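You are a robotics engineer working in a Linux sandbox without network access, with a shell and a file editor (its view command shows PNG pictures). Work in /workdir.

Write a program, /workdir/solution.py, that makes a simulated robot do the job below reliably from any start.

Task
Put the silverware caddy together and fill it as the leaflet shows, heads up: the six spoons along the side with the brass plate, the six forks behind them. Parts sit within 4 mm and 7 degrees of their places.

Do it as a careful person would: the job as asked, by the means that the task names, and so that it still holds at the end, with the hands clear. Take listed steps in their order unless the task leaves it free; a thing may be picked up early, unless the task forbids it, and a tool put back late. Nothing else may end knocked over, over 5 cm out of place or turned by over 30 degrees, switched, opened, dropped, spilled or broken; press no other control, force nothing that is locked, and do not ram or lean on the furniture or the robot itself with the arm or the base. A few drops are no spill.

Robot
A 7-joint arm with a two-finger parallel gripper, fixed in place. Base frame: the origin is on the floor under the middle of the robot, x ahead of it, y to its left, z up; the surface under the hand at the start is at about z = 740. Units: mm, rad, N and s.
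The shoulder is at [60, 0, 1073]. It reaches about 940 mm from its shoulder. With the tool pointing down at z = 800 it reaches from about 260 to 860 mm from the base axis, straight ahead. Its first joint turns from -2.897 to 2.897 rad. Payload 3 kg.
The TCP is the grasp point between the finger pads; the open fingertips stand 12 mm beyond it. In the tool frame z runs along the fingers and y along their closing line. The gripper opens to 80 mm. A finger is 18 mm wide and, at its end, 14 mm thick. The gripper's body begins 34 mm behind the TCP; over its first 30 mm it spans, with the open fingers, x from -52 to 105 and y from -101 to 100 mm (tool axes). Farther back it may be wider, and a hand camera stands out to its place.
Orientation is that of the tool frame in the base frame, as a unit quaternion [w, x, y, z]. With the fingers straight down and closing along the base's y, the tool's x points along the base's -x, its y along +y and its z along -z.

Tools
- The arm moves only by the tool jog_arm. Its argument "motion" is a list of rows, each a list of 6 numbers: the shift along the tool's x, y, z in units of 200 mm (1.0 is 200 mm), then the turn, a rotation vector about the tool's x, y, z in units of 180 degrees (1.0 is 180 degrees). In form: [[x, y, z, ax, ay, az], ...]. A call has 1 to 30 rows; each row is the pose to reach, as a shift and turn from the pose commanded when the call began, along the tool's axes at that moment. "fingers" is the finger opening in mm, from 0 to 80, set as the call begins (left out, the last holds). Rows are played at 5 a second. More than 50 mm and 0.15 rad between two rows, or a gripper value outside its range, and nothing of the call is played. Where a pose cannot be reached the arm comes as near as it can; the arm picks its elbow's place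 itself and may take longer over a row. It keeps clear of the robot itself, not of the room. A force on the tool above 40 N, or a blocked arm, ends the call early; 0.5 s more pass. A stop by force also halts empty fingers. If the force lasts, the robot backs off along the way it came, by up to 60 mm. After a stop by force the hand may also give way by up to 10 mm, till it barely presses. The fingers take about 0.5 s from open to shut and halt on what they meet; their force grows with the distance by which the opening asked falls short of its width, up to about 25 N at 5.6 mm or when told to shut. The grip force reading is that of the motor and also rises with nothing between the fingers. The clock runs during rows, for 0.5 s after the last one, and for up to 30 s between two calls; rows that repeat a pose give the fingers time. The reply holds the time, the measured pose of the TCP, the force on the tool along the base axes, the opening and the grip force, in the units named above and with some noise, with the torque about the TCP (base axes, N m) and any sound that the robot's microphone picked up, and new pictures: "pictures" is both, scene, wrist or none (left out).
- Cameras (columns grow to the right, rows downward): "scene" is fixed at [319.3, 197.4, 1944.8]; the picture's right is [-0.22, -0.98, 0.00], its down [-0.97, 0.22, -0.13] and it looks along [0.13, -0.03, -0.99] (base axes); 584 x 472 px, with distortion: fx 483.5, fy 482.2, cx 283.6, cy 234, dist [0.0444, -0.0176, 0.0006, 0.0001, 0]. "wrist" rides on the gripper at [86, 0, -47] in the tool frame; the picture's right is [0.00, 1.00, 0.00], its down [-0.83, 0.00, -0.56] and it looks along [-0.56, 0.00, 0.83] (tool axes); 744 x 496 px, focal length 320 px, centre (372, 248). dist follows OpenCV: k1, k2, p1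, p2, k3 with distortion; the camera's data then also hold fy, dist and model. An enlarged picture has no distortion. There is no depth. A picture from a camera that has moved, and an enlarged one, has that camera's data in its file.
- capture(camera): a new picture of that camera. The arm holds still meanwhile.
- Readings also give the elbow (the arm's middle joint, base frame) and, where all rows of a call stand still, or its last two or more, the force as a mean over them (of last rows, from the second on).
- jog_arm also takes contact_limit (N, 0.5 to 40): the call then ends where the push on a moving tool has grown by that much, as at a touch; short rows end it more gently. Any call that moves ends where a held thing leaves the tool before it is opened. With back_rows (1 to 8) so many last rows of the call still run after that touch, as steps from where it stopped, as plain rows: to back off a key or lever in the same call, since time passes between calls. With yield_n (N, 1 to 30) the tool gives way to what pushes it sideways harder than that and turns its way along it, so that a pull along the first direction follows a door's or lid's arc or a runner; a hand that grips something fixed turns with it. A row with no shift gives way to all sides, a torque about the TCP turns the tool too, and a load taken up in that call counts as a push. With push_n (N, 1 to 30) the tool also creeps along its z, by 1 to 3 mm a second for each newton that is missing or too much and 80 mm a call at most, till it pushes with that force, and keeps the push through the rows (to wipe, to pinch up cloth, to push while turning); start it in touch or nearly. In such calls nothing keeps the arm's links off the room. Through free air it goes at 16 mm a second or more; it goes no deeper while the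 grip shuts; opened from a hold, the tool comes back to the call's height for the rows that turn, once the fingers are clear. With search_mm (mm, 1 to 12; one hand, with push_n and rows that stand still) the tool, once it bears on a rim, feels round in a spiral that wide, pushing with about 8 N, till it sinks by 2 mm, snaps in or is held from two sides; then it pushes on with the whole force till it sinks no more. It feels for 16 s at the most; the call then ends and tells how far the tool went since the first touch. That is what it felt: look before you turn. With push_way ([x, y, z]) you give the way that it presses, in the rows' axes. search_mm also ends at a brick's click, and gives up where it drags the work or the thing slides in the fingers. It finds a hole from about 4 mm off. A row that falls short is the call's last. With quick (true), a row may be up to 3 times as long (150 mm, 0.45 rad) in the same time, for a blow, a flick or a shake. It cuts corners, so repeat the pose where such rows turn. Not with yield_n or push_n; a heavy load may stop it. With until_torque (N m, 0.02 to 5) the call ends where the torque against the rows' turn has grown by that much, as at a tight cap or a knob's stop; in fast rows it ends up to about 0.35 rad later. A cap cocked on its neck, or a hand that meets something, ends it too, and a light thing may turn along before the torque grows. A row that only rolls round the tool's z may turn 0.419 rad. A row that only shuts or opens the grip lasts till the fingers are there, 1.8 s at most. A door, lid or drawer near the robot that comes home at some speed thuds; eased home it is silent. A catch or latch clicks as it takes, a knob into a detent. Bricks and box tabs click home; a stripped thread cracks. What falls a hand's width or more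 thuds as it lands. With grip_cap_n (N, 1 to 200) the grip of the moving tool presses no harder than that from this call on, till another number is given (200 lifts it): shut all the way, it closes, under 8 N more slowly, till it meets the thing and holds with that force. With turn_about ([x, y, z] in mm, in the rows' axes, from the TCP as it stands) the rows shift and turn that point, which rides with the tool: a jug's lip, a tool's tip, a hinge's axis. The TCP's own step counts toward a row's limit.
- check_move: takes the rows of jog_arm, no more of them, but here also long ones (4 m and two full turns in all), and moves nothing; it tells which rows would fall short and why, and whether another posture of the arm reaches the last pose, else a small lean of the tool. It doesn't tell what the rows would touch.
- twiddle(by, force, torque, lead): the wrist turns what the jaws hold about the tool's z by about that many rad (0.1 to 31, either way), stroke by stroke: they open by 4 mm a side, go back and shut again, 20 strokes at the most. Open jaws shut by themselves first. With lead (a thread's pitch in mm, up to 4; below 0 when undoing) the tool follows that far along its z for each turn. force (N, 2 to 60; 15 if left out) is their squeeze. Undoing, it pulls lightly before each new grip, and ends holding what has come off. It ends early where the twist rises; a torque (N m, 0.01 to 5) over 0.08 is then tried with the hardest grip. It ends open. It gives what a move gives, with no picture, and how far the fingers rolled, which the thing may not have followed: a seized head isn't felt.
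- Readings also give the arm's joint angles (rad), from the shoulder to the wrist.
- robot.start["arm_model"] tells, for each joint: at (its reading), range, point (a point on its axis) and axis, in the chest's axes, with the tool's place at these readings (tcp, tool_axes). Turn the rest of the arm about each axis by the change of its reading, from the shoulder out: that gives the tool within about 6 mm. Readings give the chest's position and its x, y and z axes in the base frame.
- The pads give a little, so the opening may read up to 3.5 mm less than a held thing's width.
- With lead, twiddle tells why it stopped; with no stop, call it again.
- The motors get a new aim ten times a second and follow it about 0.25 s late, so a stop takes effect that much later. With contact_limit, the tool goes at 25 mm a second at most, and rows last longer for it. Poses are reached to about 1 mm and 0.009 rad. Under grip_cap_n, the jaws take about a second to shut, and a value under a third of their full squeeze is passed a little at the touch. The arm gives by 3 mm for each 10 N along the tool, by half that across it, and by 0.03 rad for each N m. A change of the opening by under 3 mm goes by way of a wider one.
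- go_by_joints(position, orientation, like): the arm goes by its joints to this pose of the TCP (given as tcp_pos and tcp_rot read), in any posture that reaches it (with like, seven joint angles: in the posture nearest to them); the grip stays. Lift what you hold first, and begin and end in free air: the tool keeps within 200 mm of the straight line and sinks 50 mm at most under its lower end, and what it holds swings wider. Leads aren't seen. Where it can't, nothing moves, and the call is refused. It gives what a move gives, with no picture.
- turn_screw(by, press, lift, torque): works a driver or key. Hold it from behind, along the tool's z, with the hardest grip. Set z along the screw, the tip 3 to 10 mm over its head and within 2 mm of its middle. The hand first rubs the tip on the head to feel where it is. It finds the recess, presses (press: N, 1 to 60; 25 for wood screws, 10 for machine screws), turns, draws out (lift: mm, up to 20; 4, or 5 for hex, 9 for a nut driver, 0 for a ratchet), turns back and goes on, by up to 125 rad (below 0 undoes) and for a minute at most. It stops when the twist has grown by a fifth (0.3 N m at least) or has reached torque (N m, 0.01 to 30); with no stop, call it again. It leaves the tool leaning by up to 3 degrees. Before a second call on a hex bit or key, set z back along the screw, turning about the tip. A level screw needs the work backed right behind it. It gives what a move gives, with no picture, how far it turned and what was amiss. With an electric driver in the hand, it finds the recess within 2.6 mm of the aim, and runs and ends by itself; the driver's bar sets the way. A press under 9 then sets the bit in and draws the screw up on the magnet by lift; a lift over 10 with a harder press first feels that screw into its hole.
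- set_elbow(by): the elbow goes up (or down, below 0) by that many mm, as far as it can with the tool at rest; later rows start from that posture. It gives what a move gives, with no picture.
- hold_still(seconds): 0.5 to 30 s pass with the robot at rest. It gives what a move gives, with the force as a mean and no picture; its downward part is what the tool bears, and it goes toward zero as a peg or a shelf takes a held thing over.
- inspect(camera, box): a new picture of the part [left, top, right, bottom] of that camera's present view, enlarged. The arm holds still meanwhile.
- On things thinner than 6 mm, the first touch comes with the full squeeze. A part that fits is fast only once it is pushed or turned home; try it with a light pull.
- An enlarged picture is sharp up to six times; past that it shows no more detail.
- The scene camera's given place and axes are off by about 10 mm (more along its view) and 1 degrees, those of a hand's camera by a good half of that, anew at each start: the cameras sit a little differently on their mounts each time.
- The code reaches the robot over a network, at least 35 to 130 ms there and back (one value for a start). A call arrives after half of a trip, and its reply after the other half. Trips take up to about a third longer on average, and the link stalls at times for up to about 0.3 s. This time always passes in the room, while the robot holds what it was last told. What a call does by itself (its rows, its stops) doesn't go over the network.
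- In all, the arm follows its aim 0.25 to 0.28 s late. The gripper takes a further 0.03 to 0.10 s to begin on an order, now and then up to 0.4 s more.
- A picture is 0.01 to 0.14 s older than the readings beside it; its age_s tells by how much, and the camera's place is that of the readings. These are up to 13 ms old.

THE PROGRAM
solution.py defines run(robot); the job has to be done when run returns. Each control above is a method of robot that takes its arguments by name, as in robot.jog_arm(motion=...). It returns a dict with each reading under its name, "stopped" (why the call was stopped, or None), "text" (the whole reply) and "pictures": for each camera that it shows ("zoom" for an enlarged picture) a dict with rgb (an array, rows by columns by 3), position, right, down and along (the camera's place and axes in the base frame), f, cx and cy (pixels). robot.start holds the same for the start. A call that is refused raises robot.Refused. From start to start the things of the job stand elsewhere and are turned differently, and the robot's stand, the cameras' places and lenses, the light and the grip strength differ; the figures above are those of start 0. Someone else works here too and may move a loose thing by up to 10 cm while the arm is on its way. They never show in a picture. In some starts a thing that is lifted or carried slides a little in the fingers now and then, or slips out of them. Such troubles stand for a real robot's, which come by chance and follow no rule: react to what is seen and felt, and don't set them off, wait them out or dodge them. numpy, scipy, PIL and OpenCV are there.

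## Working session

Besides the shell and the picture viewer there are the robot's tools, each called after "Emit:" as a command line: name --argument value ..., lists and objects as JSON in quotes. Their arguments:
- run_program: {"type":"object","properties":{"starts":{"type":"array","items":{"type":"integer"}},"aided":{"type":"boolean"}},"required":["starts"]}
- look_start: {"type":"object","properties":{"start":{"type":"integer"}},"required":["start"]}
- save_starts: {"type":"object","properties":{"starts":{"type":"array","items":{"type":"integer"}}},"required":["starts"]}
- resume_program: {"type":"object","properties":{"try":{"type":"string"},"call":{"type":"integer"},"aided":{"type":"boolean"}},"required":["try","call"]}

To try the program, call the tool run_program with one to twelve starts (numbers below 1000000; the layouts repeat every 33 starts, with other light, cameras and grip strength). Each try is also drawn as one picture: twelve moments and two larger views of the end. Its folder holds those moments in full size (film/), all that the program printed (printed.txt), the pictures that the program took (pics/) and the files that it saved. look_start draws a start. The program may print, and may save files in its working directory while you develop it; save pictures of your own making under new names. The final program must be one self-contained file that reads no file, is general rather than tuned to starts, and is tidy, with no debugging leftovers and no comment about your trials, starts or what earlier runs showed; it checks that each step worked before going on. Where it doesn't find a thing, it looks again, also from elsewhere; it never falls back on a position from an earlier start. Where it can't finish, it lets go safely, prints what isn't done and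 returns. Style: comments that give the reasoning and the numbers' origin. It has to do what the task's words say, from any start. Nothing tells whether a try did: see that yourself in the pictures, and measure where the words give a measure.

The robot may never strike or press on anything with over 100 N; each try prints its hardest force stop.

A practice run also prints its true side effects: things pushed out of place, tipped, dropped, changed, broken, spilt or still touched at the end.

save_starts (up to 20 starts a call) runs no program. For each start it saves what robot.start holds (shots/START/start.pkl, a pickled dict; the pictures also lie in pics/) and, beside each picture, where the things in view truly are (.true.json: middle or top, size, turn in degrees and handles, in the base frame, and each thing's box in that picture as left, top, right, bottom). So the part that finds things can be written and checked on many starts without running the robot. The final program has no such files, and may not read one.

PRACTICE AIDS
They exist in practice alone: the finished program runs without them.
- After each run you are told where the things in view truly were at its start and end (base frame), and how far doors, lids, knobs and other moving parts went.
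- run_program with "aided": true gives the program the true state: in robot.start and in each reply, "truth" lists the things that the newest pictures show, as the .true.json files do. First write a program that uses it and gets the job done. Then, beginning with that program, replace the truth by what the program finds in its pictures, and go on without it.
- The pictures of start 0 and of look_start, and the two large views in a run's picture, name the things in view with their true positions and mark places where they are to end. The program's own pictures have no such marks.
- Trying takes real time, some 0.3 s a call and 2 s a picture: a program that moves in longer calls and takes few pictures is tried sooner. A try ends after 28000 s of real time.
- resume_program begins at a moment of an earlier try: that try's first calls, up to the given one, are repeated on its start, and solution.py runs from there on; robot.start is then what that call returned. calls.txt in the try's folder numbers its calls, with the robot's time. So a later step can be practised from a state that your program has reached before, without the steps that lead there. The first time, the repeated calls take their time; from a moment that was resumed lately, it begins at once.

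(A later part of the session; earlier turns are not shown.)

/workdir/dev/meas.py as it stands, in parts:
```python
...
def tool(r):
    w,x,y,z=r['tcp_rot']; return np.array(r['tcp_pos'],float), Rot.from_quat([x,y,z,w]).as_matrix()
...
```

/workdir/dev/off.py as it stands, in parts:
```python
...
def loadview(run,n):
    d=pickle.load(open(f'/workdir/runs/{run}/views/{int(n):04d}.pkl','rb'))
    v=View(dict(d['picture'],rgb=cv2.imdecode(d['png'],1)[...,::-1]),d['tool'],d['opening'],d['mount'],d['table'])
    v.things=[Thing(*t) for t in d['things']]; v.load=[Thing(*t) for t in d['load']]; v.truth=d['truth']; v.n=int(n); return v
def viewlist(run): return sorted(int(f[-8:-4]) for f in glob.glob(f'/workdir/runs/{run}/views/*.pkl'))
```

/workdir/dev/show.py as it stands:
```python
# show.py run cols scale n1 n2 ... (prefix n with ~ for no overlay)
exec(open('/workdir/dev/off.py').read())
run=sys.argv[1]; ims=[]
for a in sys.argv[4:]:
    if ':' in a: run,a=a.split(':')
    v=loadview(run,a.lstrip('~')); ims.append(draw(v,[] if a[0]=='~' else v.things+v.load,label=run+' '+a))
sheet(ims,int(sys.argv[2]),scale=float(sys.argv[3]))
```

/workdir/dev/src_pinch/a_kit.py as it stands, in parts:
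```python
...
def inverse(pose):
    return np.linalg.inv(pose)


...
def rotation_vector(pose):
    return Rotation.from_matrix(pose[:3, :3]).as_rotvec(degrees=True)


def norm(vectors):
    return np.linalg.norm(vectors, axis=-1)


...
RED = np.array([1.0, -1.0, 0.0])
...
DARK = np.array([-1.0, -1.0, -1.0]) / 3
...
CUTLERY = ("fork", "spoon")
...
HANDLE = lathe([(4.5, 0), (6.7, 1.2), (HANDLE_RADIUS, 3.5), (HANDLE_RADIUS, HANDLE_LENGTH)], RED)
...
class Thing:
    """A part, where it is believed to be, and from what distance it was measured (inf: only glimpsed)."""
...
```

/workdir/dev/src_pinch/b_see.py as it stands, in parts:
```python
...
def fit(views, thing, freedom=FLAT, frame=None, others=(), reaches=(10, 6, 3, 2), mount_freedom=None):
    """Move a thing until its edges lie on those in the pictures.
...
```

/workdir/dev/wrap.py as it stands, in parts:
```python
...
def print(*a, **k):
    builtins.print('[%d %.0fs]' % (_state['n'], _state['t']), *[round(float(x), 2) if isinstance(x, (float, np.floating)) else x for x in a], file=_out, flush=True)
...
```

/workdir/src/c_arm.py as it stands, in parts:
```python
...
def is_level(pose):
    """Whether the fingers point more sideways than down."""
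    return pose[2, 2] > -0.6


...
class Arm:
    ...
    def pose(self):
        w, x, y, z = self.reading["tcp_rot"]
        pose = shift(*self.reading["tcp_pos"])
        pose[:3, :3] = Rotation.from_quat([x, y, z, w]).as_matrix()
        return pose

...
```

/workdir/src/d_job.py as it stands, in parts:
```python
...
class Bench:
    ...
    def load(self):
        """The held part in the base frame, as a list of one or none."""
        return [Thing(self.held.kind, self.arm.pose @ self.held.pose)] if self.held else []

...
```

```bash
cd /workdir; grep -A130 "confirm ('rail', 0.0, -34" runs/020_start1/out.txt | cut -c1-220; for s in 2 11; do echo == $s; tail -22 runs/020_start$s/out.txt | cut -c1-220; tail -7 runs/020_start$s/calls.log | cut -c1-220; done
```

```text
[69 188s] confirm ('rail', 0.0, -34.0) 0.89 402 [-0.82  0.2   0.  ]
[69 188s] hole ('spoon', 110.0, -34.0) [-3.3359860663310386, -3.3359860663309746, np.float64(13.181434886588452), np.float64(13.229107346389473)]
[70 196s] stand fork [227.   557.46 747.7 ] [ 0.   -7.38 90.  ] 14.59 24.0
[74 210s] grasp fork 14.2 [-0.51 -0.4   0.11]
[78 228s] held 0.64 28 [-0.14 -0.09 -0.16] [0.06 2.42 0.08] [ 0.91 -0.23  3.53]
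[78 228s]   truth [('fork', [539.0, 317.0, 938.0], -21.0, 2)] [538.56 316.2  937.78]
[78 228s] track 0.92 0.92 109 [-0.08  0.1   0.  ] 0.15
[82 232s] in 3.53 True [-0.   -0.79 75.08] [-0.2, -0.6, 0.1] [0.04, 0.06, 0.02] [ -3.  18.  23. 138. 124.  59.  16.]
[82 232s] TROUBLE ('fork', -110.0, 34.0) the fork does not go into the hole
[91 263s] stand fork [226.49 557.85 747.7 ] [ 0.   -7.38 90.  ] 14.59 24.0
[95 276s] grasp fork 14.1 [0.89 0.3  0.98]
[99 294s] held 0.37 27 [ 0.07  0.09 -0.41] [-0.03  0.16 -0.03] [ 0.13  0.15 -0.17]
[99 294s]   truth [('fork', [537.0, 317.0, 941.0], -21.0, 0)] [537.46 316.74 941.1 ]
[99 294s] track 0.92 0.92 109 [0.14 0.65 0.  ] 0.24
[102 301s] in 4.75 False [-0.41  0.44  5.91] [-0.2, -0.2, -0.8] [0.0, -0.02, -0.01] [ -1.  30.  20. 134. 123.  62.   9.]
[105 304s] staged [('fork', [536.0, 317.0, 850.0], -21.0, 0)] [536.38 315.98 849.2 ] -21.2
[113 326s] grasp fork 3.3 [-1.42 -0.28  0.06]
[113 326s] pinch 104.78 [1.1, -0.2, 0.0] [-0.04, 0.0, -0.02] [  -6.   16.   38.  129.   -6.   29. -123.]
[116 333s] held 0.77 78 [-1.23  0.16  0.18] [-0.08  0.24 -0.01] [-0.54  0.39  0.14]
[116 333s]   truth [('fork', [429.0, 521.0, 941.0], -45.0, 1)] [429.58 521.37 939.95]
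[116 333s] track 0.97 0.97 77 [ 0.25 -0.56  0.  ] 0.03
[121 341s] in 1 False [ 0.79 -0.69  0.14] [-0.5, -0.6, -0.8] [0.0, 0.0, -0.04] [ 20.  26.  35. 115. -29.  35. -60.]
[124 348s] truth [('fork', [431.0, 520.0, 850.0], -45.0, 0)] [429.62 520.01 849.2 ] -45.2 [171.5, 98.9, 1364.7]
[125 351s] stand fork [182.32 582.46 747.7 ] [ 0.   -7.38 90.  ] 14.59 24.0
[130 365s] grasp fork 14.1 [ 0.43  0.13 -0.06]
[134 383s] held 0.81 27 [-0.12 -0.17  0.56] [0.1  4.11 0.1 ] [ 1.74 -0.37  6.74]
[134 383s]   truth [('fork', [535.0, 319.0, 940.0], -21.0, 4)] [534.76 317.29 940.75]
[134 383s] track 0.94 0.94 109 [ 0.03 -0.05  0.  ] 0.32
[136 386s] in 4.47 True [ 0.09  0.71 76.33] [-0.2, -0.5, 0.8] [0.0, -0.04, 0.01] [  6.  17.  15. 138. 124.  61.  18.]
[136 386s] TROUBLE ('fork', -66.0, 34.0) the fork does not go into the hole
[145 416s] stand fork [180.51 582.31 747.7 ] [ 0.   -7.38 90.  ] 14.59 24.0
[149 429s] grasp fork 14.2 [-0.25 -0.64  0.78]
[153 447s] held 0.39 28 [ 0.04 -0.03  0.31] [ 0.   -0.22 -0.  ] [-0.05 -0.02 -0.03]
[153 447s]   truth [('fork', [536.0, 317.0, 938.0], -21.0, 0)] [536.16 316.47 940.02]
[153 447s] track 0.95 0.95 110 [-0.13  0.17  0.  ] 0.29
[156 454s] in 3.66 False [ 0.15 -0.53  3.01] [-0.6, -0.2, -1.0] [0.0, -0.01, -0.01] [  6.  29.  13. 134. 125.  65.  10.]
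[159 458s] staged [('fork', [536.0, 316.0, 850.0], -21.0, 0)] [536.38 315.98 849.2 ] -21.2
[164 476s] grasp fork 3.1 [-0.4  -0.19 -0.17]
[164 476s] pinch 104.78 [-0.1, 0.1, -0.3] [-0.01, 0.03, 0.0] [   3.   15.   29.  129.   -1.   29. -127.]
[167 483s] held 0.76 78 [-2.3   0.21  1.33] [-0.06  0.34 -0.01] [-1.32  0.39  1.3 ]
[167 483s]   truth [('fork', [460.0, 488.0, 940.0], -45.0, 1)] [460.32 488.35 939.07]
[167 483s] track 0.88 0.92 97 [-1.26  1.02  0.  ] 0.07
[171 490s] in 1 False [0.18 0.88 1.86] [-0.9, -0.4, -1.1] [-0.02, -0.02, 0.0] [ 22.  24.  29. 117. -22.  33. -69.]
[174 497s] truth [('fork', [461.0, 491.0, 850.0], -45.0, 0)] [460.62 488.78 849.2 ] -45.2 [167.2, 94.0, 1367.3]
[175 501s] stand fork [154.83 619.02 747.7 ] [ 0.   -7.38 90.  ] 14.59 24.0
[181 515s] grasp fork 14.0 [ 0.65  0.09 -0.7 ]
[185 533s] held 0.3 27 [ 0.03  0.06 -0.28] [-0.02 -0.08 -0.02] [-0.    0.09 -0.41]
[185 533s]   truth [('fork', [536.0, 316.0, 939.0], -21.0, 0)] [535.67 315.73 939.07]
[185 533s] track 0.95 0.96 104 [ 0.14 -0.02  0.  ] 0.27
[189 540s] in 4.8 False [ 0.08 -0.64  4.56] [-0.9, 0.1, -0.7] [0.0, 0.02, 0.0] [  2.  30.  17. 134. 124.  63.   9.]
[192 544s] staged [('fork', [536.0, 316.0, 850.0], -21.0, 0)] [536.38 315.98 849.2 ] -21.2
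[199 564s] grasp fork 3.2 [-1.37 -1.15  0.74]
[199 564s] pinch 104.78 [0.5, 0.1, 0.0] [-0.01, -0.03, -0.02] [  -1.   15.   33.  129.   -3.   29. -126.]
[202 571s] held 0.85 78 [-2.22  0.3   0.71] [-0.16  0.31 -0.02] [-1.33  0.76  0.62]
[202 571s]   truth [('fork', [490.0, 456.0, 941.0], -45.0, 1)] [491.03 456.53 940.08]
[202 571s] track 0.89 0.94 116 [-0.57 -0.05  0.  ] 0.04
[207 580s] in 1 False [-0.79  0.11  0.68] [-0.4, 0.6, 0.0] [-0.01, 0.0, -0.01] [ 14.  24.  33. 117. -23.  33. -72.]
[210 586s] truth [('fork', [490.0, 457.0, 850.0], -45.0, 0)] [491.62 457.56 849.2 ] -45.2 [172.2, 82.1, 1370.2]
[211 590s] stand fork [115.96 640.54 747.7 ] [ 0.   -7.38 90.  ] 14.59 24.0
[217 605s] grasp fork 13.8 [ 0.34  0.01 -1.46]
[221 624s] held 0.26 27 [-0.07  0.03 -0.41] [-0.   -0.05 -0.  ] [-0.09  0.04 -0.48]
[221 624s]   truth [('fork', [535.0, 315.0, 942.0], -21.0, 0)] [534.51 315.03 941.94]
[221 624s] track 0.94 0.96 96 [0.06 0.61 0.  ] 0.25
[224 630s] in 4.63 False [ 0.19 -1.19  4.89] [-0.4, -1.4, -0.7] [0.02, -0.04, 0.01] [ 33.  29. -12. 136. 130.  74.  16.]
[227 634s] staged [('fork', [537.0, 315.0, 850.0], -21.0, 0)] [536.38 315.98 849.2 ] -21.2
[233 653s] grasp fork 3.4 [ 0.23 -1.64  0.94]
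[233 653s] pinch 104.78 [0.4, -0.4, -1.1] [0.02, -0.02, 0.02] [  33.   12.   -1.  129.   13.   30. -137.]
[236 660s] held 0.79 78 [-2.24  0.31  0.24] [-0.2   0.6  -0.01] [-0.52  0.88  0.12]
[236 660s]   truth [('fork', [522.0, 427.0, 941.0], -45.0, 1)] [522.83 427.5  939.97]
[236 660s] track 0.89 0.92 130 [-0.26  0.34  0.  ] 0.05
[242 669s] in 1 False [-1.03 -0.78  1.38] [-0.7, 0.1, -0.2] [0.01, -0.02, -0.01] [ 42.  20.   1. 119.   1.  30. -93.]
[245 676s] truth [('fork', [521.0, 426.0, 850.0], -45.0, 0)] [522.63 426.34 849.2 ] -45.2 [155.7, 97.2, 1367.4]
[246 681s] stand fork [ 85.28 679.93 747.7 ] [ 0.   -7.38 90.  ] 14.59 24.0
[250 693s] grasp fork 14.0 [-0.19 -0.28  0.36]
[254 711s] held 0.39 28 [-0.02  0.01 -0.44] [-0.    0.14  0.  ] [ 0.04  0.   -0.22]
[254 711s]   truth [('fork', [538.0, 317.0, 941.0], -21.0, 0)] [538.3  316.58 940.84]
[254 711s] track 0.94 0.96 96 [-0.22  0.65  0.  ] 0.2
[256 717s] in 3.79 False [ 0.3  -0.21  3.85] [-0.4, 0.6, 1.8] [0.0, 0.04, 0.04] [ 29.  28.  -8. 136. 129.  72.  15.]
[259 720s] staged [('fork', [536.0, 315.0, 850.0], -21.0, 0)] [536.38 315.98 849.2 ] -21.2
[264 739s] grasp fork 3.2 [-0.52  0.75  0.46]
[264 739s] pinch 104.78 [-0.9, -0.1, 0.3] [-0.04, -0.06, -0.01] [  29.   13.    4.  129.   11.   30. -135.]
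[267 746s] held 0.82 78 [-2.33  0.29  0.47] [-0.23  0.5  -0.02] [-0.9   0.94  0.34]
[267 746s]   truth [('fork', [554.0, 395.0, 942.0], -45.0, 1)] [554.6  395.18 941.35]
[267 746s] track 0.95 0.97 134 [-0.35 -0.17  0.  ] 0.12
[269 752s] in 1 False [-0.53 -0.49  0.54] [-0.5, -0.7, -0.4] [-0.01, -0.02, 0.0] [ 33.  21.   5. 118.  -1.  30. -96.]
[272 759s] truth [('fork', [553.0, 396.0, 850.0], -45.0, 0)] [553.63 395.12 849.2 ] -45.2 [170.4, 90.1, 1367.5]
[273 764s] stand fork [ 40.98 758.19 747.7 ] [ 0.   -7.38 90.  ] 14.59 24.0
[278 777s] grasp fork 14.2 [-0.25 -0.59  1.18]
[282 796s] held 0.43 28 [-0.18 -0.08 -0.08] [ 0.03 -0.07  0.04] [-0.21 -0.16 -0.18]
[282 796s]   truth [('fork', [535.0, 314.0, 942.0], -22.0, 0)] [534.7  314.13 942.54]
[282 796s] track 0.95 0.95 99 [0.25 0.49 0.  ] 0.25
[286 800s] in 3.59 True [-0.71  0.74 74.65] [0.4, -0.2, -0.2] [-0.01, -0.02, 0.01] [ 30.  17.  -9. 139. 126.  67.  21.]
[286 800s] TROUBLE ('fork', 110.0, 34.0) the fork does not go into the hole
[295 831s] stand fork [ 43.48 758.92 747.7 ] [ 0.   -7.38 90.  ] 14.59 24.0
[300 844s] grasp fork 14.0 [ 0.42  0.19 -0.97]
[304 862s] held 0.77 26 [-0.19 -0.25  0.76] [0.13 4.32 0.14] [ 1.71 -0.53  7.24]
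[304 862s]   truth [('fork', [536.0, 320.0, 935.0], -21.0, 4)] [534.75 317.39 937.35]
[304 862s] track 0.69 0.93 102 [-0.4 -0.1  0. ] 0.28
[306 865s] in 4.63 True [ 1.17 -0.22 78.09] [0.3, 0.9, 0.8] [-0.01, 0.0, 0.01] [ 29.  17.  -8. 139. 127.  66.  21.]
[306 865s] TROUBLE ('fork', 110.0, 34.0) the fork does not go into the hole
== 2
[20 74s] held 1.0 61 [1.44 0.18 0.03] [-0.35 -0.61  0.12] [0.49 0.72 0.02]
[20 74s] track 0.99 0.99 416 [ 0.06 -0.31  0.  ] -0.07
[22 79s] stop end [ 0.35  0.36 -0.2 ] [-0.01, -0.04, 0.02]
[25 84s] confirm ('end', -147.0, 0.0) 0.82 105 [-0.69  0.38  0.  ]
[26 87s] choose 4.88 [ 0.  0. 90.] 67.74 8.56
[30 101s] grasp end 11.5 [ 0.15  0.16 -0.5 ]
[32 106s] held 0.94 65 [1.66 0.29 0.15] [-0.28 -0.99  0.05] [0.11 0.73 0.14]
[32 106s] track 0.96 0.96 421 [-0.19  0.3   0.  ] 0.01
[34 110s] stop end [ 0.72 -0.14 -0.3 ] [0.0, -0.06, -0.01]
[37 116s] confirm ('end', 147.0, 0.0) 0.69 101 [0.48 0.05 0.  ]
[38 118s] choose 3.98 [-44.    0.   13.5] 20.09 90.52
[41 129s] Traceback (most recent call last):
  File "solution.py", line 1528, in run
    for p in PLACES[:4]: {'end':b.fit_end,'rail':b.fit_rail}[p[0]](p)
                         ~~~~~~~~~~~~~~~~~~~~~~~~~~~~~~~~~~~~~~~~~^^^
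  File "solution.py", line 1355, in fit_rail
    self.grasp(rail, grip, 42, 30)
    ~~~~~~~~~~^^^^^^^^^^^^^^^^^^^^
  File "solution.py", line 1195, in grasp
    raise Trouble(f"the fingers met something on their way round the {thing.kind}")
<run_path>.Trouble: the fingers met something on their way round the rail

35 jog_arm 3 {'fingers': 19.5, 'grip_cap_n': 200.0} -> 111.8 [662.1, 428.2, 854.9] [0.0, -0.371, 0.928, -0.001] F [0.25, -0.14, 0.04] T [-0.01, -0.04, 0.0] w 19.9 0.0  
36 jog_arm 4 {} -> 113.3 [662.3, 428.9, 904.5] [0.0, -0.371, 0.928, -0.001] F [0.3, -0.6, -0.9] T [-0.01, 0.0, -0.01] w 19.9 0.0  
37 jog_arm 8 {'fingers': 80.0, 'grip_cap_n': 200.0, 'pictures': 'wrist'} -> 115.5 [620.4, 398.4, 1020.5] [0.001, -0.307, 0.952, 0.0] F [-0.83, -0.14, -0.22] T [-0.02, -0.04, -0.02] w 79.5 0.0  
38 jog_arm 6 {'fingers': 80.0, 'grip_cap_n': 200.0, 'pictures': 'wrist'} -> 117.5 [636.9, 325.8, 1024.1] [-0.027, -0.255, 0.966, -0.008] F [-0.13, -0.48, -0.01] T [0.02, 0.01, 0.02] w 79.5 0.1  
39 jog_arm 12 {'fingers': 42.0, 'grip_cap_n': 200.0} -> 126.4 [643.5, 311.5, 789.9] [0.0, -0.407, 0.913, 0.002] F [0.13, 0.49, -0.23] T [-0.02, 0.01, -0.04] w 41.4 0.0  
40 jog_arm 3 {} -> 127.7 [643.1, 311.3, 769.9] [0.001, -0.407, 0.913, 0.002] F [0.4, 0.1, -0.4] T [0.0, -0.03, 0.0] w 41.4 0.0  
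41 jog_arm 6 {'contact_limit': 3.0} -> 129.2 [642.5, 310.9, 764.2] [0.0, -0.407, 0.913, 0.002] F [0.0, -0.6, -0.5] T [0.01, 0.02, -0.04] w 41.4 0.0 stopped in row 4: the force on the tool changed by as much as was aske {
== 11
[19 73s] grasp end 11.7 [ 0.78  0.35 -0.4 ]
[21 78s] held 0.95 66 [ 1.84  0.29 -0.96] [-0.29 -0.79  0.05] [ 0.61  0.74 -0.96]
[21 78s] track 0.99 0.99 393 [0.02 0.03 0.  ] -0.03
[26 85s] stop end [ 1.24  0.24 -0.4 ] [-0.08, 0.02, 0.02]
[29 91s] confirm ('end', -147.0, 0.0) 0.98 119 [0.89 0.24 0.  ]
[30 94s] choose 4.88 [ 0.  0. 90.] 60.14 -1.16
[34 108s] grasp end 11.7 [0.84 0.45 0.8 ]
[36 113s] held 0.35 79 [ 7.76  0.93 10.09] [-1.48 15.35  0.53] [31.75  3.36  6.6 ]
[36 113s] Traceback (most recent call last):
  File "solution.py", line 1528, in run
    for p in PLACES[:4]: {'end':b.fit_end,'rail':b.fit_rail}[p[0]](p)
                         ~~~~~~~~~~~~~~~~~~~~~~~~~~~~~~~~~~~~~~~~~^^^
  File "solution.py", line 1346, in fit_end
    self.press_home(self.bring_over(seat, TENON + 25), TENON)
                    ~~~~~~~~~~~~~~~^^^^^^^^^^^^^^^^^^
  File "solution.py", line 1252, in bring_over
    self.measure_held(view)
    ~~~~~~~~~~~~~~~~~^^^^^^
  File "solution.py", line 1237, in measure_held
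    raise Trouble(f"the {thing.kind} is not in the hand as it was taken")
<run_path>.Trouble: the end is not in the hand as it was taken

30 jog_arm 14 {'fingers': 80.0, 'grip_cap_n': 200.0, 'pictures': 'wrist'} -> 94.3 [207.8, 320.3, 985.0] [0.103, -0.259, 0.96, 0.027] F [-0.43, -0.19, -0.3] T [0.0, 0.01, 0.03] w 80.2 0.0  
31 jog_arm 18 {'fingers': 40.0, 'grip_cap_n': 200.0} -> 102.1 [251.3, 344.8, 917.6] [0.0, 0.869, -0.495, 0.0] F [-0.23, 0.14, -0.54] T [0.0, -0.01, -0.01] w 40.0 0.0  
32 jog_arm 3 {} -> 103.2 [253.0, 344.7, 897.9] [0.001, 0.869, -0.495, 0.0] F [-0.1, 0.3, 1.0] T [-0.01, 0.02, -0.01] w 40.0 0.1  
33 jog_arm 16 {'contact_limit': 3.0} -> 107.0 [252.7, 345.4, 852.3] [0.001, 0.871, -0.492, 0.0] F [0.2, -0.4, 0.9] T [-0.02, -0.05, 0.0] w 40.0 0.2  
34 jog_arm 3 {'fingers': 0.0, 'grip_cap_n': 200.0} -> 108.4 [252.8, 345.4, 852.3] [0.001, 0.871, -0.492, 0.0] F [-0.15, 0.08, -0.08] T [-0.01, 0.01, 0.01] w 11.7 23.8  
35 jog_arm 5 {} -> 109.9 [252.3, 345.7, 878.5] [0.001, 0.871, -0.492, 0.0] F [-0.3, -0.7, 0.1] T [0.01, -0.01, 0.0] w 11.9 23.8  
36 jog_arm 12 {'pictures': 'wrist'} -> 113.1 [321.7, 484.4, 897.5] [-0.002, -0.501, 0.866, 0.004] F [-0.6, 1.37, 3.52] T [0.06, 0.17, -0.01] w 11.4 24.0  
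```

```bash
cd /workdir; python3 dev/show.py 020_start1 2 1 78 134 116 020_start11:36; python3 - <<'E'
exec(open('/workdir/dev/off.py').read())
v=loadview('020_start11',36)
t=v.truth; t=t['things'] if isinstance(t,dict) else t
print([x for x in t if 'end' in x['name']])
E
sed -n '74,82p;129,136p' runs/020_start1/calls.log | cut -c1-200
```

```text
[{'name': 'pine tree end', 'centre': [298.0, 451.0, 842.0], 'size': [112.0, 12.0, 136.0], 'yaw': -115.0, 'tilt': 39, 'foot_top_z': [753.0, 930.0]}, {'name': 'pine tree end', 'centre': [578.0, 336.0, 818.0], 'size': [112.0, 12.0, 136.0], 'yaw': -120.0, 'tilt': 0, 'foot_top_z': [750.0, 885.0]}]
74 jog_arm 3 {'fingers': 0.0, 'grip_cap_n': 200.0} -> 209.5 [224.0, 554.1, 755.1] [0.033, 0.927, 0.366, -0.08] F [-0.05, 0.08, -0.24] T [-0.01, 0.03, -0.01] w 14.2 36.6  
75 jog_arm 3 {} -> 210.7 [223.9, 553.8, 779.8] [0.033, 0.927, 0.366, -0.08] F [-0.1, 0.1, -0.9] T [-0.02, 0.01, 0.01] w 14.2 37.1  
76 jog_arm 30 {} -> 219.1 [321.4, 489.3, 980.2] [-0.152, -0.593, 0.783, -0.111] F [-0.4, 0.3, 0.9] T [0.0, -0.02, 0.0] w 14.1 37.3  
77 jog_arm 30 {} -> 225.8 [526.5, 319.8, 979.3] [-0.378, 0.624, 0.47, 0.497] F [0.1, 0.8, -0.4] T [-0.02, -0.02, 0.05] w 14.1 36.7  
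78 jog_arm 6 {'pictures': 'wrist'} -> 227.7 [535.9, 309.3, 933.3] [-0.366, 0.632, 0.433, 0.528] F [-0.05, 0.13, -0.7] T [-0.02, 0.01, 0.0] w 14.1 37.2  
79 jog_arm 2 {} -> 228.9 [534.8, 309.9, 924.7] [-0.366, 0.632, 0.433, 0.528] F [0.0, -0.1, -0.5] T [0.0, -0.01, 0.02] w 14.1 36.9  
80 jog_arm 1 {} -> 229.8 [534.6, 309.1, 924.9] [-0.361, 0.633, 0.433, 0.531] F [0.1, -0.2, 0.0] T [-0.03, -0.01, -0.02] w 14.1 36.9  
81 jog_arm 1 {} -> 230.6 [534.1, 309.2, 926.1] [-0.361, 0.633, 0.433, 0.531] F [0.5, 0.3, -0.8] T [-0.01, 0.0, 0.01] w 14.1 36.5  
82 jog_arm 20 {'contact_limit': 3.0} -> 232.0 [533.7, 308.3, 919.8] [-0.361, 0.633, 0.433, 0.531] F [-0.2, -0.6, 0.1] T [0.04, 0.06, 0.02] w 14.1 36.7 stopped in row 3: the force on the tool changed b
129 jog_arm 7 {'contact_limit': 3.0} -> 363.4 [178.4, 578.7, 755.1] [0.033, 0.92, 0.383, -0.083] F [1.0, 1.3, -0.3] T [-0.07, 0.02, 0.0] w 24.4 0.1  
130 jog_arm 3 {'fingers': 0.0, 'grip_cap_n': 200.0} -> 364.9 [178.4, 578.7, 755.1] [0.032, 0.92, 0.382, -0.083] F [0.34, 0.07, -0.04] T [0.01, 0.02, -0.02] w 14.1 37.3  
131 jog_arm 3 {} -> 366.2 [178.3, 578.8, 779.6] [0.033, 0.92, 0.383, -0.083] F [-0.6, 0.3, -0.5] T [0.01, 0.03, 0.01] w 14.1 36.5  
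132 jog_arm 30 {} -> 374.8 [292.6, 505.5, 980.4] [-0.164, -0.561, 0.803, -0.115] F [0.5, -0.2, -0.1] T [0.01, 0.04, 0.0] w 14.0 36.3  
133 jog_arm 30 {} -> 381.5 [521.6, 320.6, 980.1] [-0.378, 0.622, 0.467, 0.502] F [-0.2, -0.2, -0.4] T [0.01, 0.0, 0.01] w 14.0 37.5  
134 jog_arm 6 {'pictures': 'wrist'} -> 383.3 [532.1, 310.4, 935.3] [-0.364, 0.631, 0.433, 0.531] F [-0.02, 0.07, -0.63] T [-0.04, 0.0, -0.01] w 14.0 37.0  
135 jog_arm 2 {} -> 384.5 [534.0, 309.4, 925.5] [-0.364, 0.631, 0.432, 0.531] F [0.0, 0.5, -0.4] T [0.01, 0.01, 0.02] w 14.0 36.3  
136 jog_arm 20 {'contact_limit': 3.0} -> 385.8 [533.8, 309.8, 920.1] [-0.364, 0.631, 0.433, 0.532] F [-0.2, -0.5, 0.8] T [0.0, -0.04, 0.01] w 14.0 36.6 stopped in row 3: the force on the tool changed 
```

View /workdir/dev/m.png

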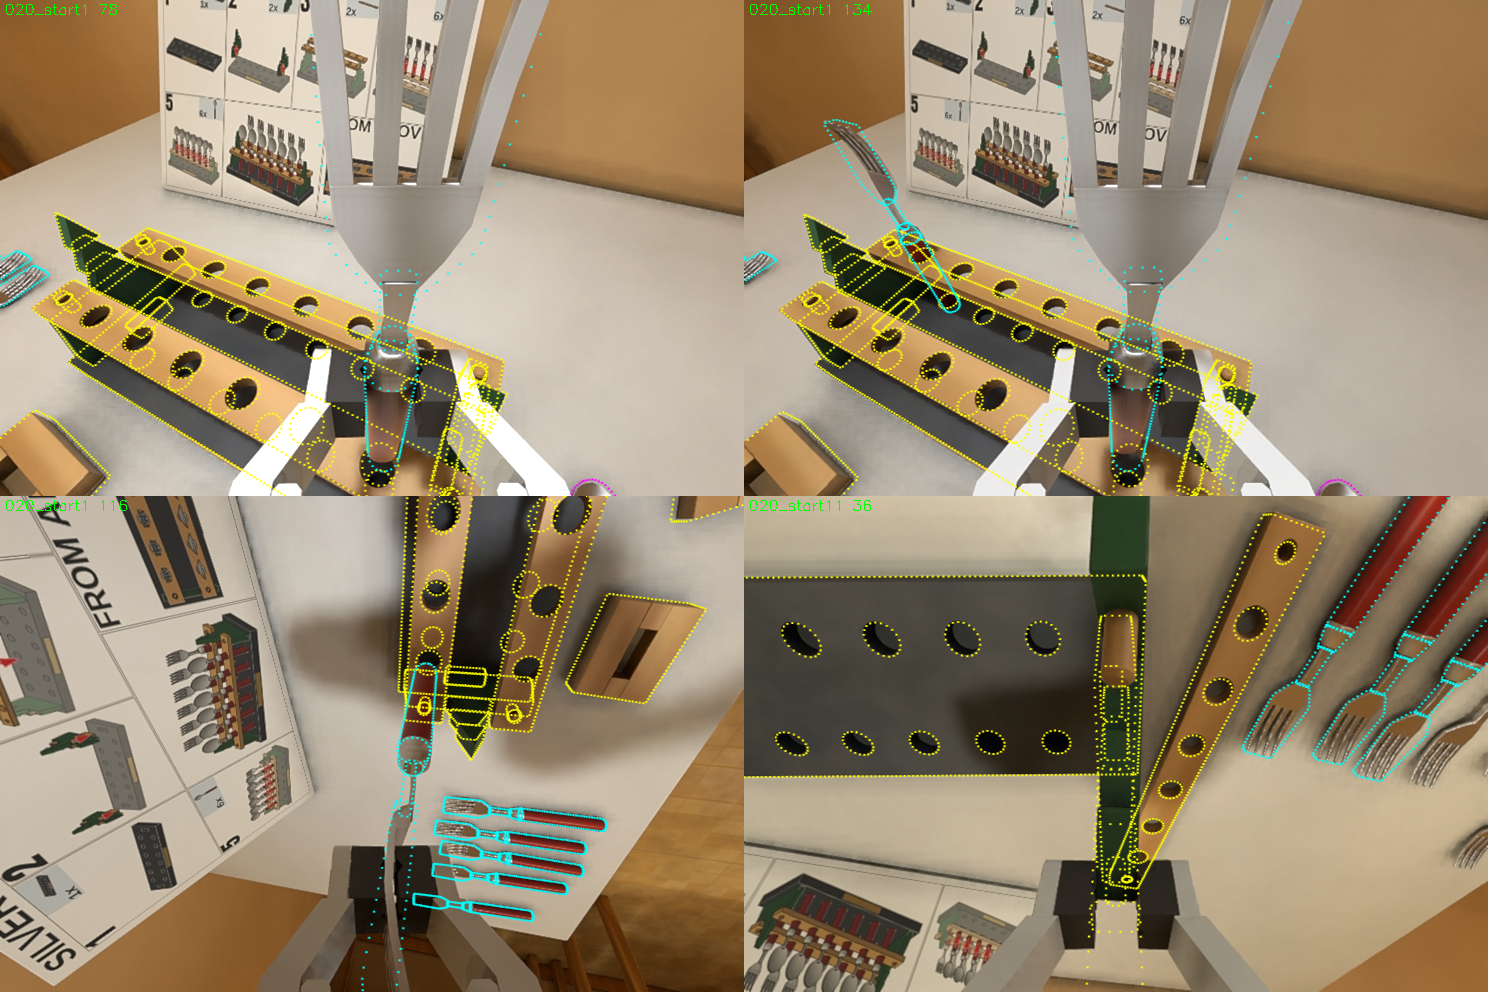

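```bash
cd /workdir; cat > dev/t12.py <<'E'
exec(open('/workdir/dev/off.py').read())
def tr(v,k,p):
    t=v.truth or []; t=t['things'] if isinstance(t,dict) else t
    return [(np.array(x['centre'])-p,x['tilt']) for x in t if k in x['name'] and norm(np.array(x['centre'])-p)<25]
for run in sys.argv[1:]:
  for n in viewlist(run):
    v=loadview(run,n)
    if not v.load or v.load[0].kind not in CUTLERY: continue
    o=[]
    for col in (RED,np.array([RED,DARK/2])):
        HANDLE.colour=col
        for reaches in ((4,3,2),(10,6,4,3,2)):
            t=Thing(v.load[0].kind,v.load[0].pose); sh,c=fit([v],t,(2,.5,2,.5,5,.3),v.tool,reaches=reaches)
            ch=inverse(v.tool)@t.pose@inverse(v.load[0].pose)@v.tool
            o.append('%.2f/%d %s %5.1f'%(sh,c,(v.tool[:3,:3].T@(t.pose-v.load[0].pose)[:3,3]).round(1),rotation_vector(ch)[1]))
    print(run[-7:],n,'L' if is_level(v.tool) else 'V',' | '.join(o),tr(v,v.load[0].kind,v.load[0].middle))
E
python3 dev/t12.py 019_start1 019_start2 019_start11 020_start1
```

```text
_start1 79 L 0.29/28 [-0.1  0.1 -0.5]  -0.3 | 0.29/28 [-0.1  0.1 -0.5]  -0.3 | 0.25/28 [-0.2  0.  -0.8]  -0.5 | 0.48/27 [-1.2 -0.7 -4. ]  -2.5 [(array([ 0.63,  0.38, -1.1 ]), 0)]
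_start1 80 L 0.32/28 [-0.2  0.  -0.7]  -0.4 | 0.29/28 [-0.1  0.  -0.7]  -0.4 | 0.52/27 [-1.2 -0.6 -4.1]  -2.5 | 0.57/28 [-1.2 -0.7 -4.1]  -2.6 [(array([-0.27,  0.28, -1.1 ]), 0)]
_start1 96 L 0.32/28 [-0.   0.1 -0.3]  -0.2 | 0.32/28 [-0.   0.1 -0.3]  -0.2 | 0.32/28 [-0.   0.1 -0.3]  -0.2 | 0.61/28 [-1.6 -0.2 -5.2]  -4.1 [(array([ 0.64,  0.36, -0.27]), 0)]
_start1 97 L 0.32/28 [-0.   0.1 -0.3]  -0.2 | 0.32/28 [ 0.   0.1 -0.4]  -0.1 | 0.32/28 [-0.   0.1 -0.3]  -0.2 | 0.68/28 [-1.6 -0.2 -5.2]  -4.2 [(array([ 0.64,  0.36, -0.37]), 0)]
_start2 77 L 0.06/33 [-0.3 -0.1 -1.3]  -0.8 | 0.09/34 [-1.2  0.3 -4.4]  -2.7 | 0.36/33 [-0.3 -0.  -1.5]  -0.8 | 0.61/31 [-1.6 -0.6 -6.9]  -4.2 [(array([ 0.56, -0.14,  0.07]), 1)]
_start2 78 L 0.03/32 [-0.3 -0.1 -1.3]  -0.8 | 0.03/32 [-0.3 -0.1 -1.3]  -0.8 | 0.36/33 [-0.3 -0.  -1.6]  -0.8 | 0.61/31 [-1.5 -0.6 -7. ]  -4.1 [(array([ 0.56, -0.14, -0.03]), 1)]
_start2 92 L 0.11/35 [-0.5 -0.2 -2.2]  -1.4 | 0.09/35 [-0.6 -0.1 -2.5]  -1.6 | 0.56/34 [-1.7 -0.4 -7. ]  -4.6 | 0.61/33 [-1.6 -0.5 -7.2]  -4.7 [(array([ 0.76,  0.73, -0.59]), 0)]
_start2 93 L 0.26/35 [ 0. -0. -0.]  -0.0 | 0.17/35 [-0.9 -0.2 -3.2]  -2.1 | 0.26/35 [-1.  -0.2 -3.2]  -2.2 | 0.61/33 [-1.7 -0.5 -7.2]  -4.7 [(array([ 0.76,  0.73, -0.59]), 0)]
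start11 80 L 0.08/37 [0.2 0.4 0.2]   0.4 | 0.13/38 [ 0.   0.3 -0.2]  -0.0 | 0.21/38 [ 0.2  0.4 -0.2]   0.3 | 0.21/38 [ 0.1  0.4 -0.2]   0.2 [(array([-0.14,  0.23, -0.88]), 0)]
start11 81 L 0.16/32 [-1.2 -0.2 -5.9]  -3.6 | 0.08/38 [0.2 0.5 0.1]   0.4 | 0.18/38 [-0.8  0.4 -2.6]  -2.0 | 0.48/29 [-1.8 -0.4 -8.8]  -5.5 [(array([-0.14,  0.23, -0.98]), 0)]
start11 98 L 0.08/37 [-0.9 -0.2 -4.1]  -2.4 | 0.16/31 [-1.2 -0.5 -6.7]  -4.0 | 0.16/38 [-1.1  0.2 -3.5]  -2.6 | 0.55/29 [-1.5 -1.4 -8.6]  -4.7 [(array([ 0.44,  0.31, -2.89]), 0)]
start11 99 L 0.12/32 [-1.4 -0.5 -6.5]  -3.9 | 0.12/32 [-1.4 -0.5 -6.2]  -3.7 | 0.13/38 [-1.  -0.  -2.8]  -2.2 | 0.53/30 [-1.5 -1.5 -8.6]  -4.7 [(array([ 0.34,  0.31, -2.89]), 0)]
_start1 78 L 0.64/28 [ 1.  -0.2  3.5]   2.4 | 0.64/28 [ 1.  -0.2  3.5]   2.4 | 0.37/27 [-0.6 -0.6 -1.2]  -1.6 | 0.64/28 [ 1.  -0.2  3.5]   2.4 [(array([0.44, 0.8 , 0.22]), 2)]
_start1 83 L 0.39/28 [ 0.9 -0.1  3.2]   1.9 | 0.39/28 [ 0.9 -0.2  3.1]   2.0 | 0.57/28 [-0.7 -0.7 -1.7]  -1.7 | 0.57/28 [-0.7 -0.7 -1.7]  -1.7 [(array([ 0.51,  0.8 , -0.27]), 2)]
_start1 99 L 0.37/27 [ 0.1  0.2 -0.1]   0.1 | 0.37/27 [ 0.1  0.2 -0.1]   0.1 | 0.37/27 [ 0.1  0.2 -0.1]   0.1 | 0.50/26 [ 1.2  0.2 -0.7]  -1.1 [(array([-0.46,  0.26, -0.1 ]), 0)]
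_start1 114 V 0.12/78 [ 2.7  0.6 -0.6]   1.1 | 0.13/78 [ 2.4 -0.1 -0.5]   0.9 | 0.15/78 [ 1.5  0.  -0.5]   0.7 | 0.23/78 [17.1 -0.6 -0.4]   5.9 [(array([-0.27, -0.76,  0.86]), 1)]
_start1 116 V 0.74/78 [-0.6  0.4  0.1]   0.1 | 0.74/78 [-0.6  0.4  0.1]   0.1 | 0.82/78 [-0.4  0.3 -0.3]   0.2 | 0.82/78 [-0.4  0.3 -0.3]   0.2 [(array([-0.58, -0.37,  1.05]), 1)]
_start1 134 L 0.81/27 [ 1.9 -0.4  6.6]   4.2 | 0.81/27 [ 1.9 -0.4  6.6]   4.2 | 0.67/27 [ 2.6 -0.1  7.5]   4.7 | 0.21/28 [-1.9 -1.2 -5.6]  -4.7 [(array([ 0.24,  1.71, -0.75]), 4)]
_start1 137 L 0.61/28 [ 1.9 -0.4  6.6]   4.0 | 0.18/28 [-1.4 -1.  -3.9]  -3.6 | 0.52/27 [-1.2 -0.7 -4. ]  -3.6 | 0.48/27 [-1.2 -0.7 -3.9]  -3.5 [(array([ 0.55,  1.22, -0.56]), 4)]
_start1 153 L 0.39/28 [-0.2 -0.1 -0.6]  -0.5 | 0.32/28 [-0. -0. -0.]  -0.1 | 0.41/29 [-0.6 -0.3 -1.7]  -1.3 | 0.59/29 [-1.8 -1.1 -5.4]  -3.5 [(array([-0.16,  0.53, -2.02]), 0)]
_start1 165 V 0.14/78 [ 3.4  1.1 -0.9]   1.1 | 0.18/78 [24.5 -0.8 -1.3]   8.4 | 0.13/78 [ 3.4  0.9 -1.1]   1.2 | 0.22/78 [17.5 -1.4 -0.2]   5.9 [(array([-0.45, -0.82,  0.84]), 1)]
_start1 167 V 0.77/78 [-1.2  0.3  0.8]  -0.0 | 0.77/78 [-1.1  0.2  0.7]  -0.0 | 0.82/78 [-1.1  0.2  0.5]   0.2 | 0.82/78 [-1.1  0.2  0.5]   0.2 [(array([-0.32, -0.35,  0.93]), 1)]
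_start1 185 L 0.33/27 [-0.2  0.  -1. ]  -0.6 | 0.26/27 [-0.   0.1 -0.4]  -0.1 | 0.33/27 [-0.2  0.  -1. ]  -0.6 | 0.59/27 [-1.4 -0.6 -5. ]  -3.5 [(array([ 0.33,  0.27, -0.07]), 0)]
_start1 200 V 0.19/78 [-6.9  0.9 -1. ]  -2.3 | 0.13/78 [26.6 -0.6 -1.5]   9.0 | 0.17/78 [-5.9  0.9 -1.1]  -2.0 | 0.22/78 [16.9 -1.1 -0.4]   5.7 [(array([-0.27, -0.06,  1.03]), 1)]
_start1 202 V 0.83/78 [-1.2  0.7  0.4]  -0.1 | 0.83/78 [-1.2  0.6  0.3]  -0.1 | 0.85/78 [-1.   0.6 -0.2]   0.0 | 0.85/78 [-1.   0.6 -0.2]   0.0 [(array([-1.03, -0.53,  0.92]), 1)]
_start1 221 L 0.26/27 [-0.1  0.1 -0.6]  -0.3 | 0.26/27 [-0.1  0.1 -0.6]  -0.3 | 0.26/27 [-0.7 -0.1 -2.5]  -1.8 | 0.56/27 [-0.9 -0.1 -3.8]  -2.8 [(array([ 0.49, -0.03,  0.06]), 0)]
_start1 234 V 0.10/78 [-1.1  0.1 -0.1]  -0.4 | 0.09/78 [26.  -1.3 -1.3]   8.8 | 0.10/78 [-1.1  0.1 -0.1]  -0.4 | 0.22/78 [24.3 -1.3 -0.7]   8.2 [(array([-0.02, -0.49,  1.12]), 1)]
_start1 236 V 0.81/78 [-0.5  0.9  0. ]   0.2 | 0.79/78 [-0.5  0.8 -0.1]   0.1 | 0.82/78 [-0.4  0.8 -0.3]   0.2 | 0.82/78 [-0.4  0.8 -0.3]   0.2 [(array([-0.83, -0.5 ,  1.03]), 1)]
_start1 254 L 0.44/27 [-0.   0.  -0.2]   0.0 | 0.46/28 [ 0.   0.  -0.2]  -0.0 | 0.44/27 [-0.   0.  -0.2]   0.0 | 0.39/28 [-0.1  0.  -0.3]  -0.1 [(array([-0.3 ,  0.42,  0.16]), 0)]
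_start1 265 V 0.14/78 [19.  -0.7 -1.2]   6.5 | 0.17/78 [24.   0.1 -1.1]   8.0 | 0.21/78 [17.5 -0.3 -1.1]   6.0 | 0.19/78 [17.5 -0.4 -0.6]   6.1 [(array([-0.66, -1.12,  0.66]), 0)]
_start1 267 V 0.82/78 [-0.8  0.9  0.2]   0.1 | 0.82/78 [-0.8  0.9  0.1]   0.1 | 0.87/78 [-0.7  0.8 -0.2]   0.1 | 0.87/78 [-0.7  0.8 -0.2]   0.1 [(array([-0.6 , -0.18,  0.65]), 1)]
_start1 282 L 0.43/28 [-0.1 -0.2 -0.2]  -0.1 | 0.39/28 [-0.1 -0.1 -0.2]  -0.2 | 0.43/28 [-0.1 -0.2 -0.2]  -0.1 | 0.61/28 [-1.3 -0.7 -3.9]  -2.8 [(array([ 0.3 , -0.13, -0.54]), 0)]
_start1 287 L 0.36/28 [-0.1 -0.2 -0.3]  -0.2 | 0.36/28 [-0.1 -0.2 -0.3]  -0.2 | 0.36/28 [-0.1 -0.1 -0.3]  -0.2 | 0.50/28 [-0.9 -0.2 -3.5]  -2.8 [(array([ 0.15,  0.25, -0.93]), 0)]
_start1 304 L 0.00/27 [ 0. -0.  0.]   0.0 | 0.77/26 [ 1.9 -0.6  7.2]   4.4 | 0.04/27 [-0. -0. -0.]  -0.0 | 0.20/30 [-2.6 -1.3 -4.2]  -3.3 [(array([ 1.25,  2.61, -2.35]), 4)]
_start1 307 L 0.04/27 [-0.  0.  0.]   0.0 | 0.56/27 [ 2.8 -0.2  8.3]   5.0 | 0.38/29 [-1.3 -1.3 -2.9]  -2.9 | 0.58/31 [-2.  -1.8 -3.1]  -2.7 [(array([ 0.42,  2.26, -2.3 ]), 4)]
```

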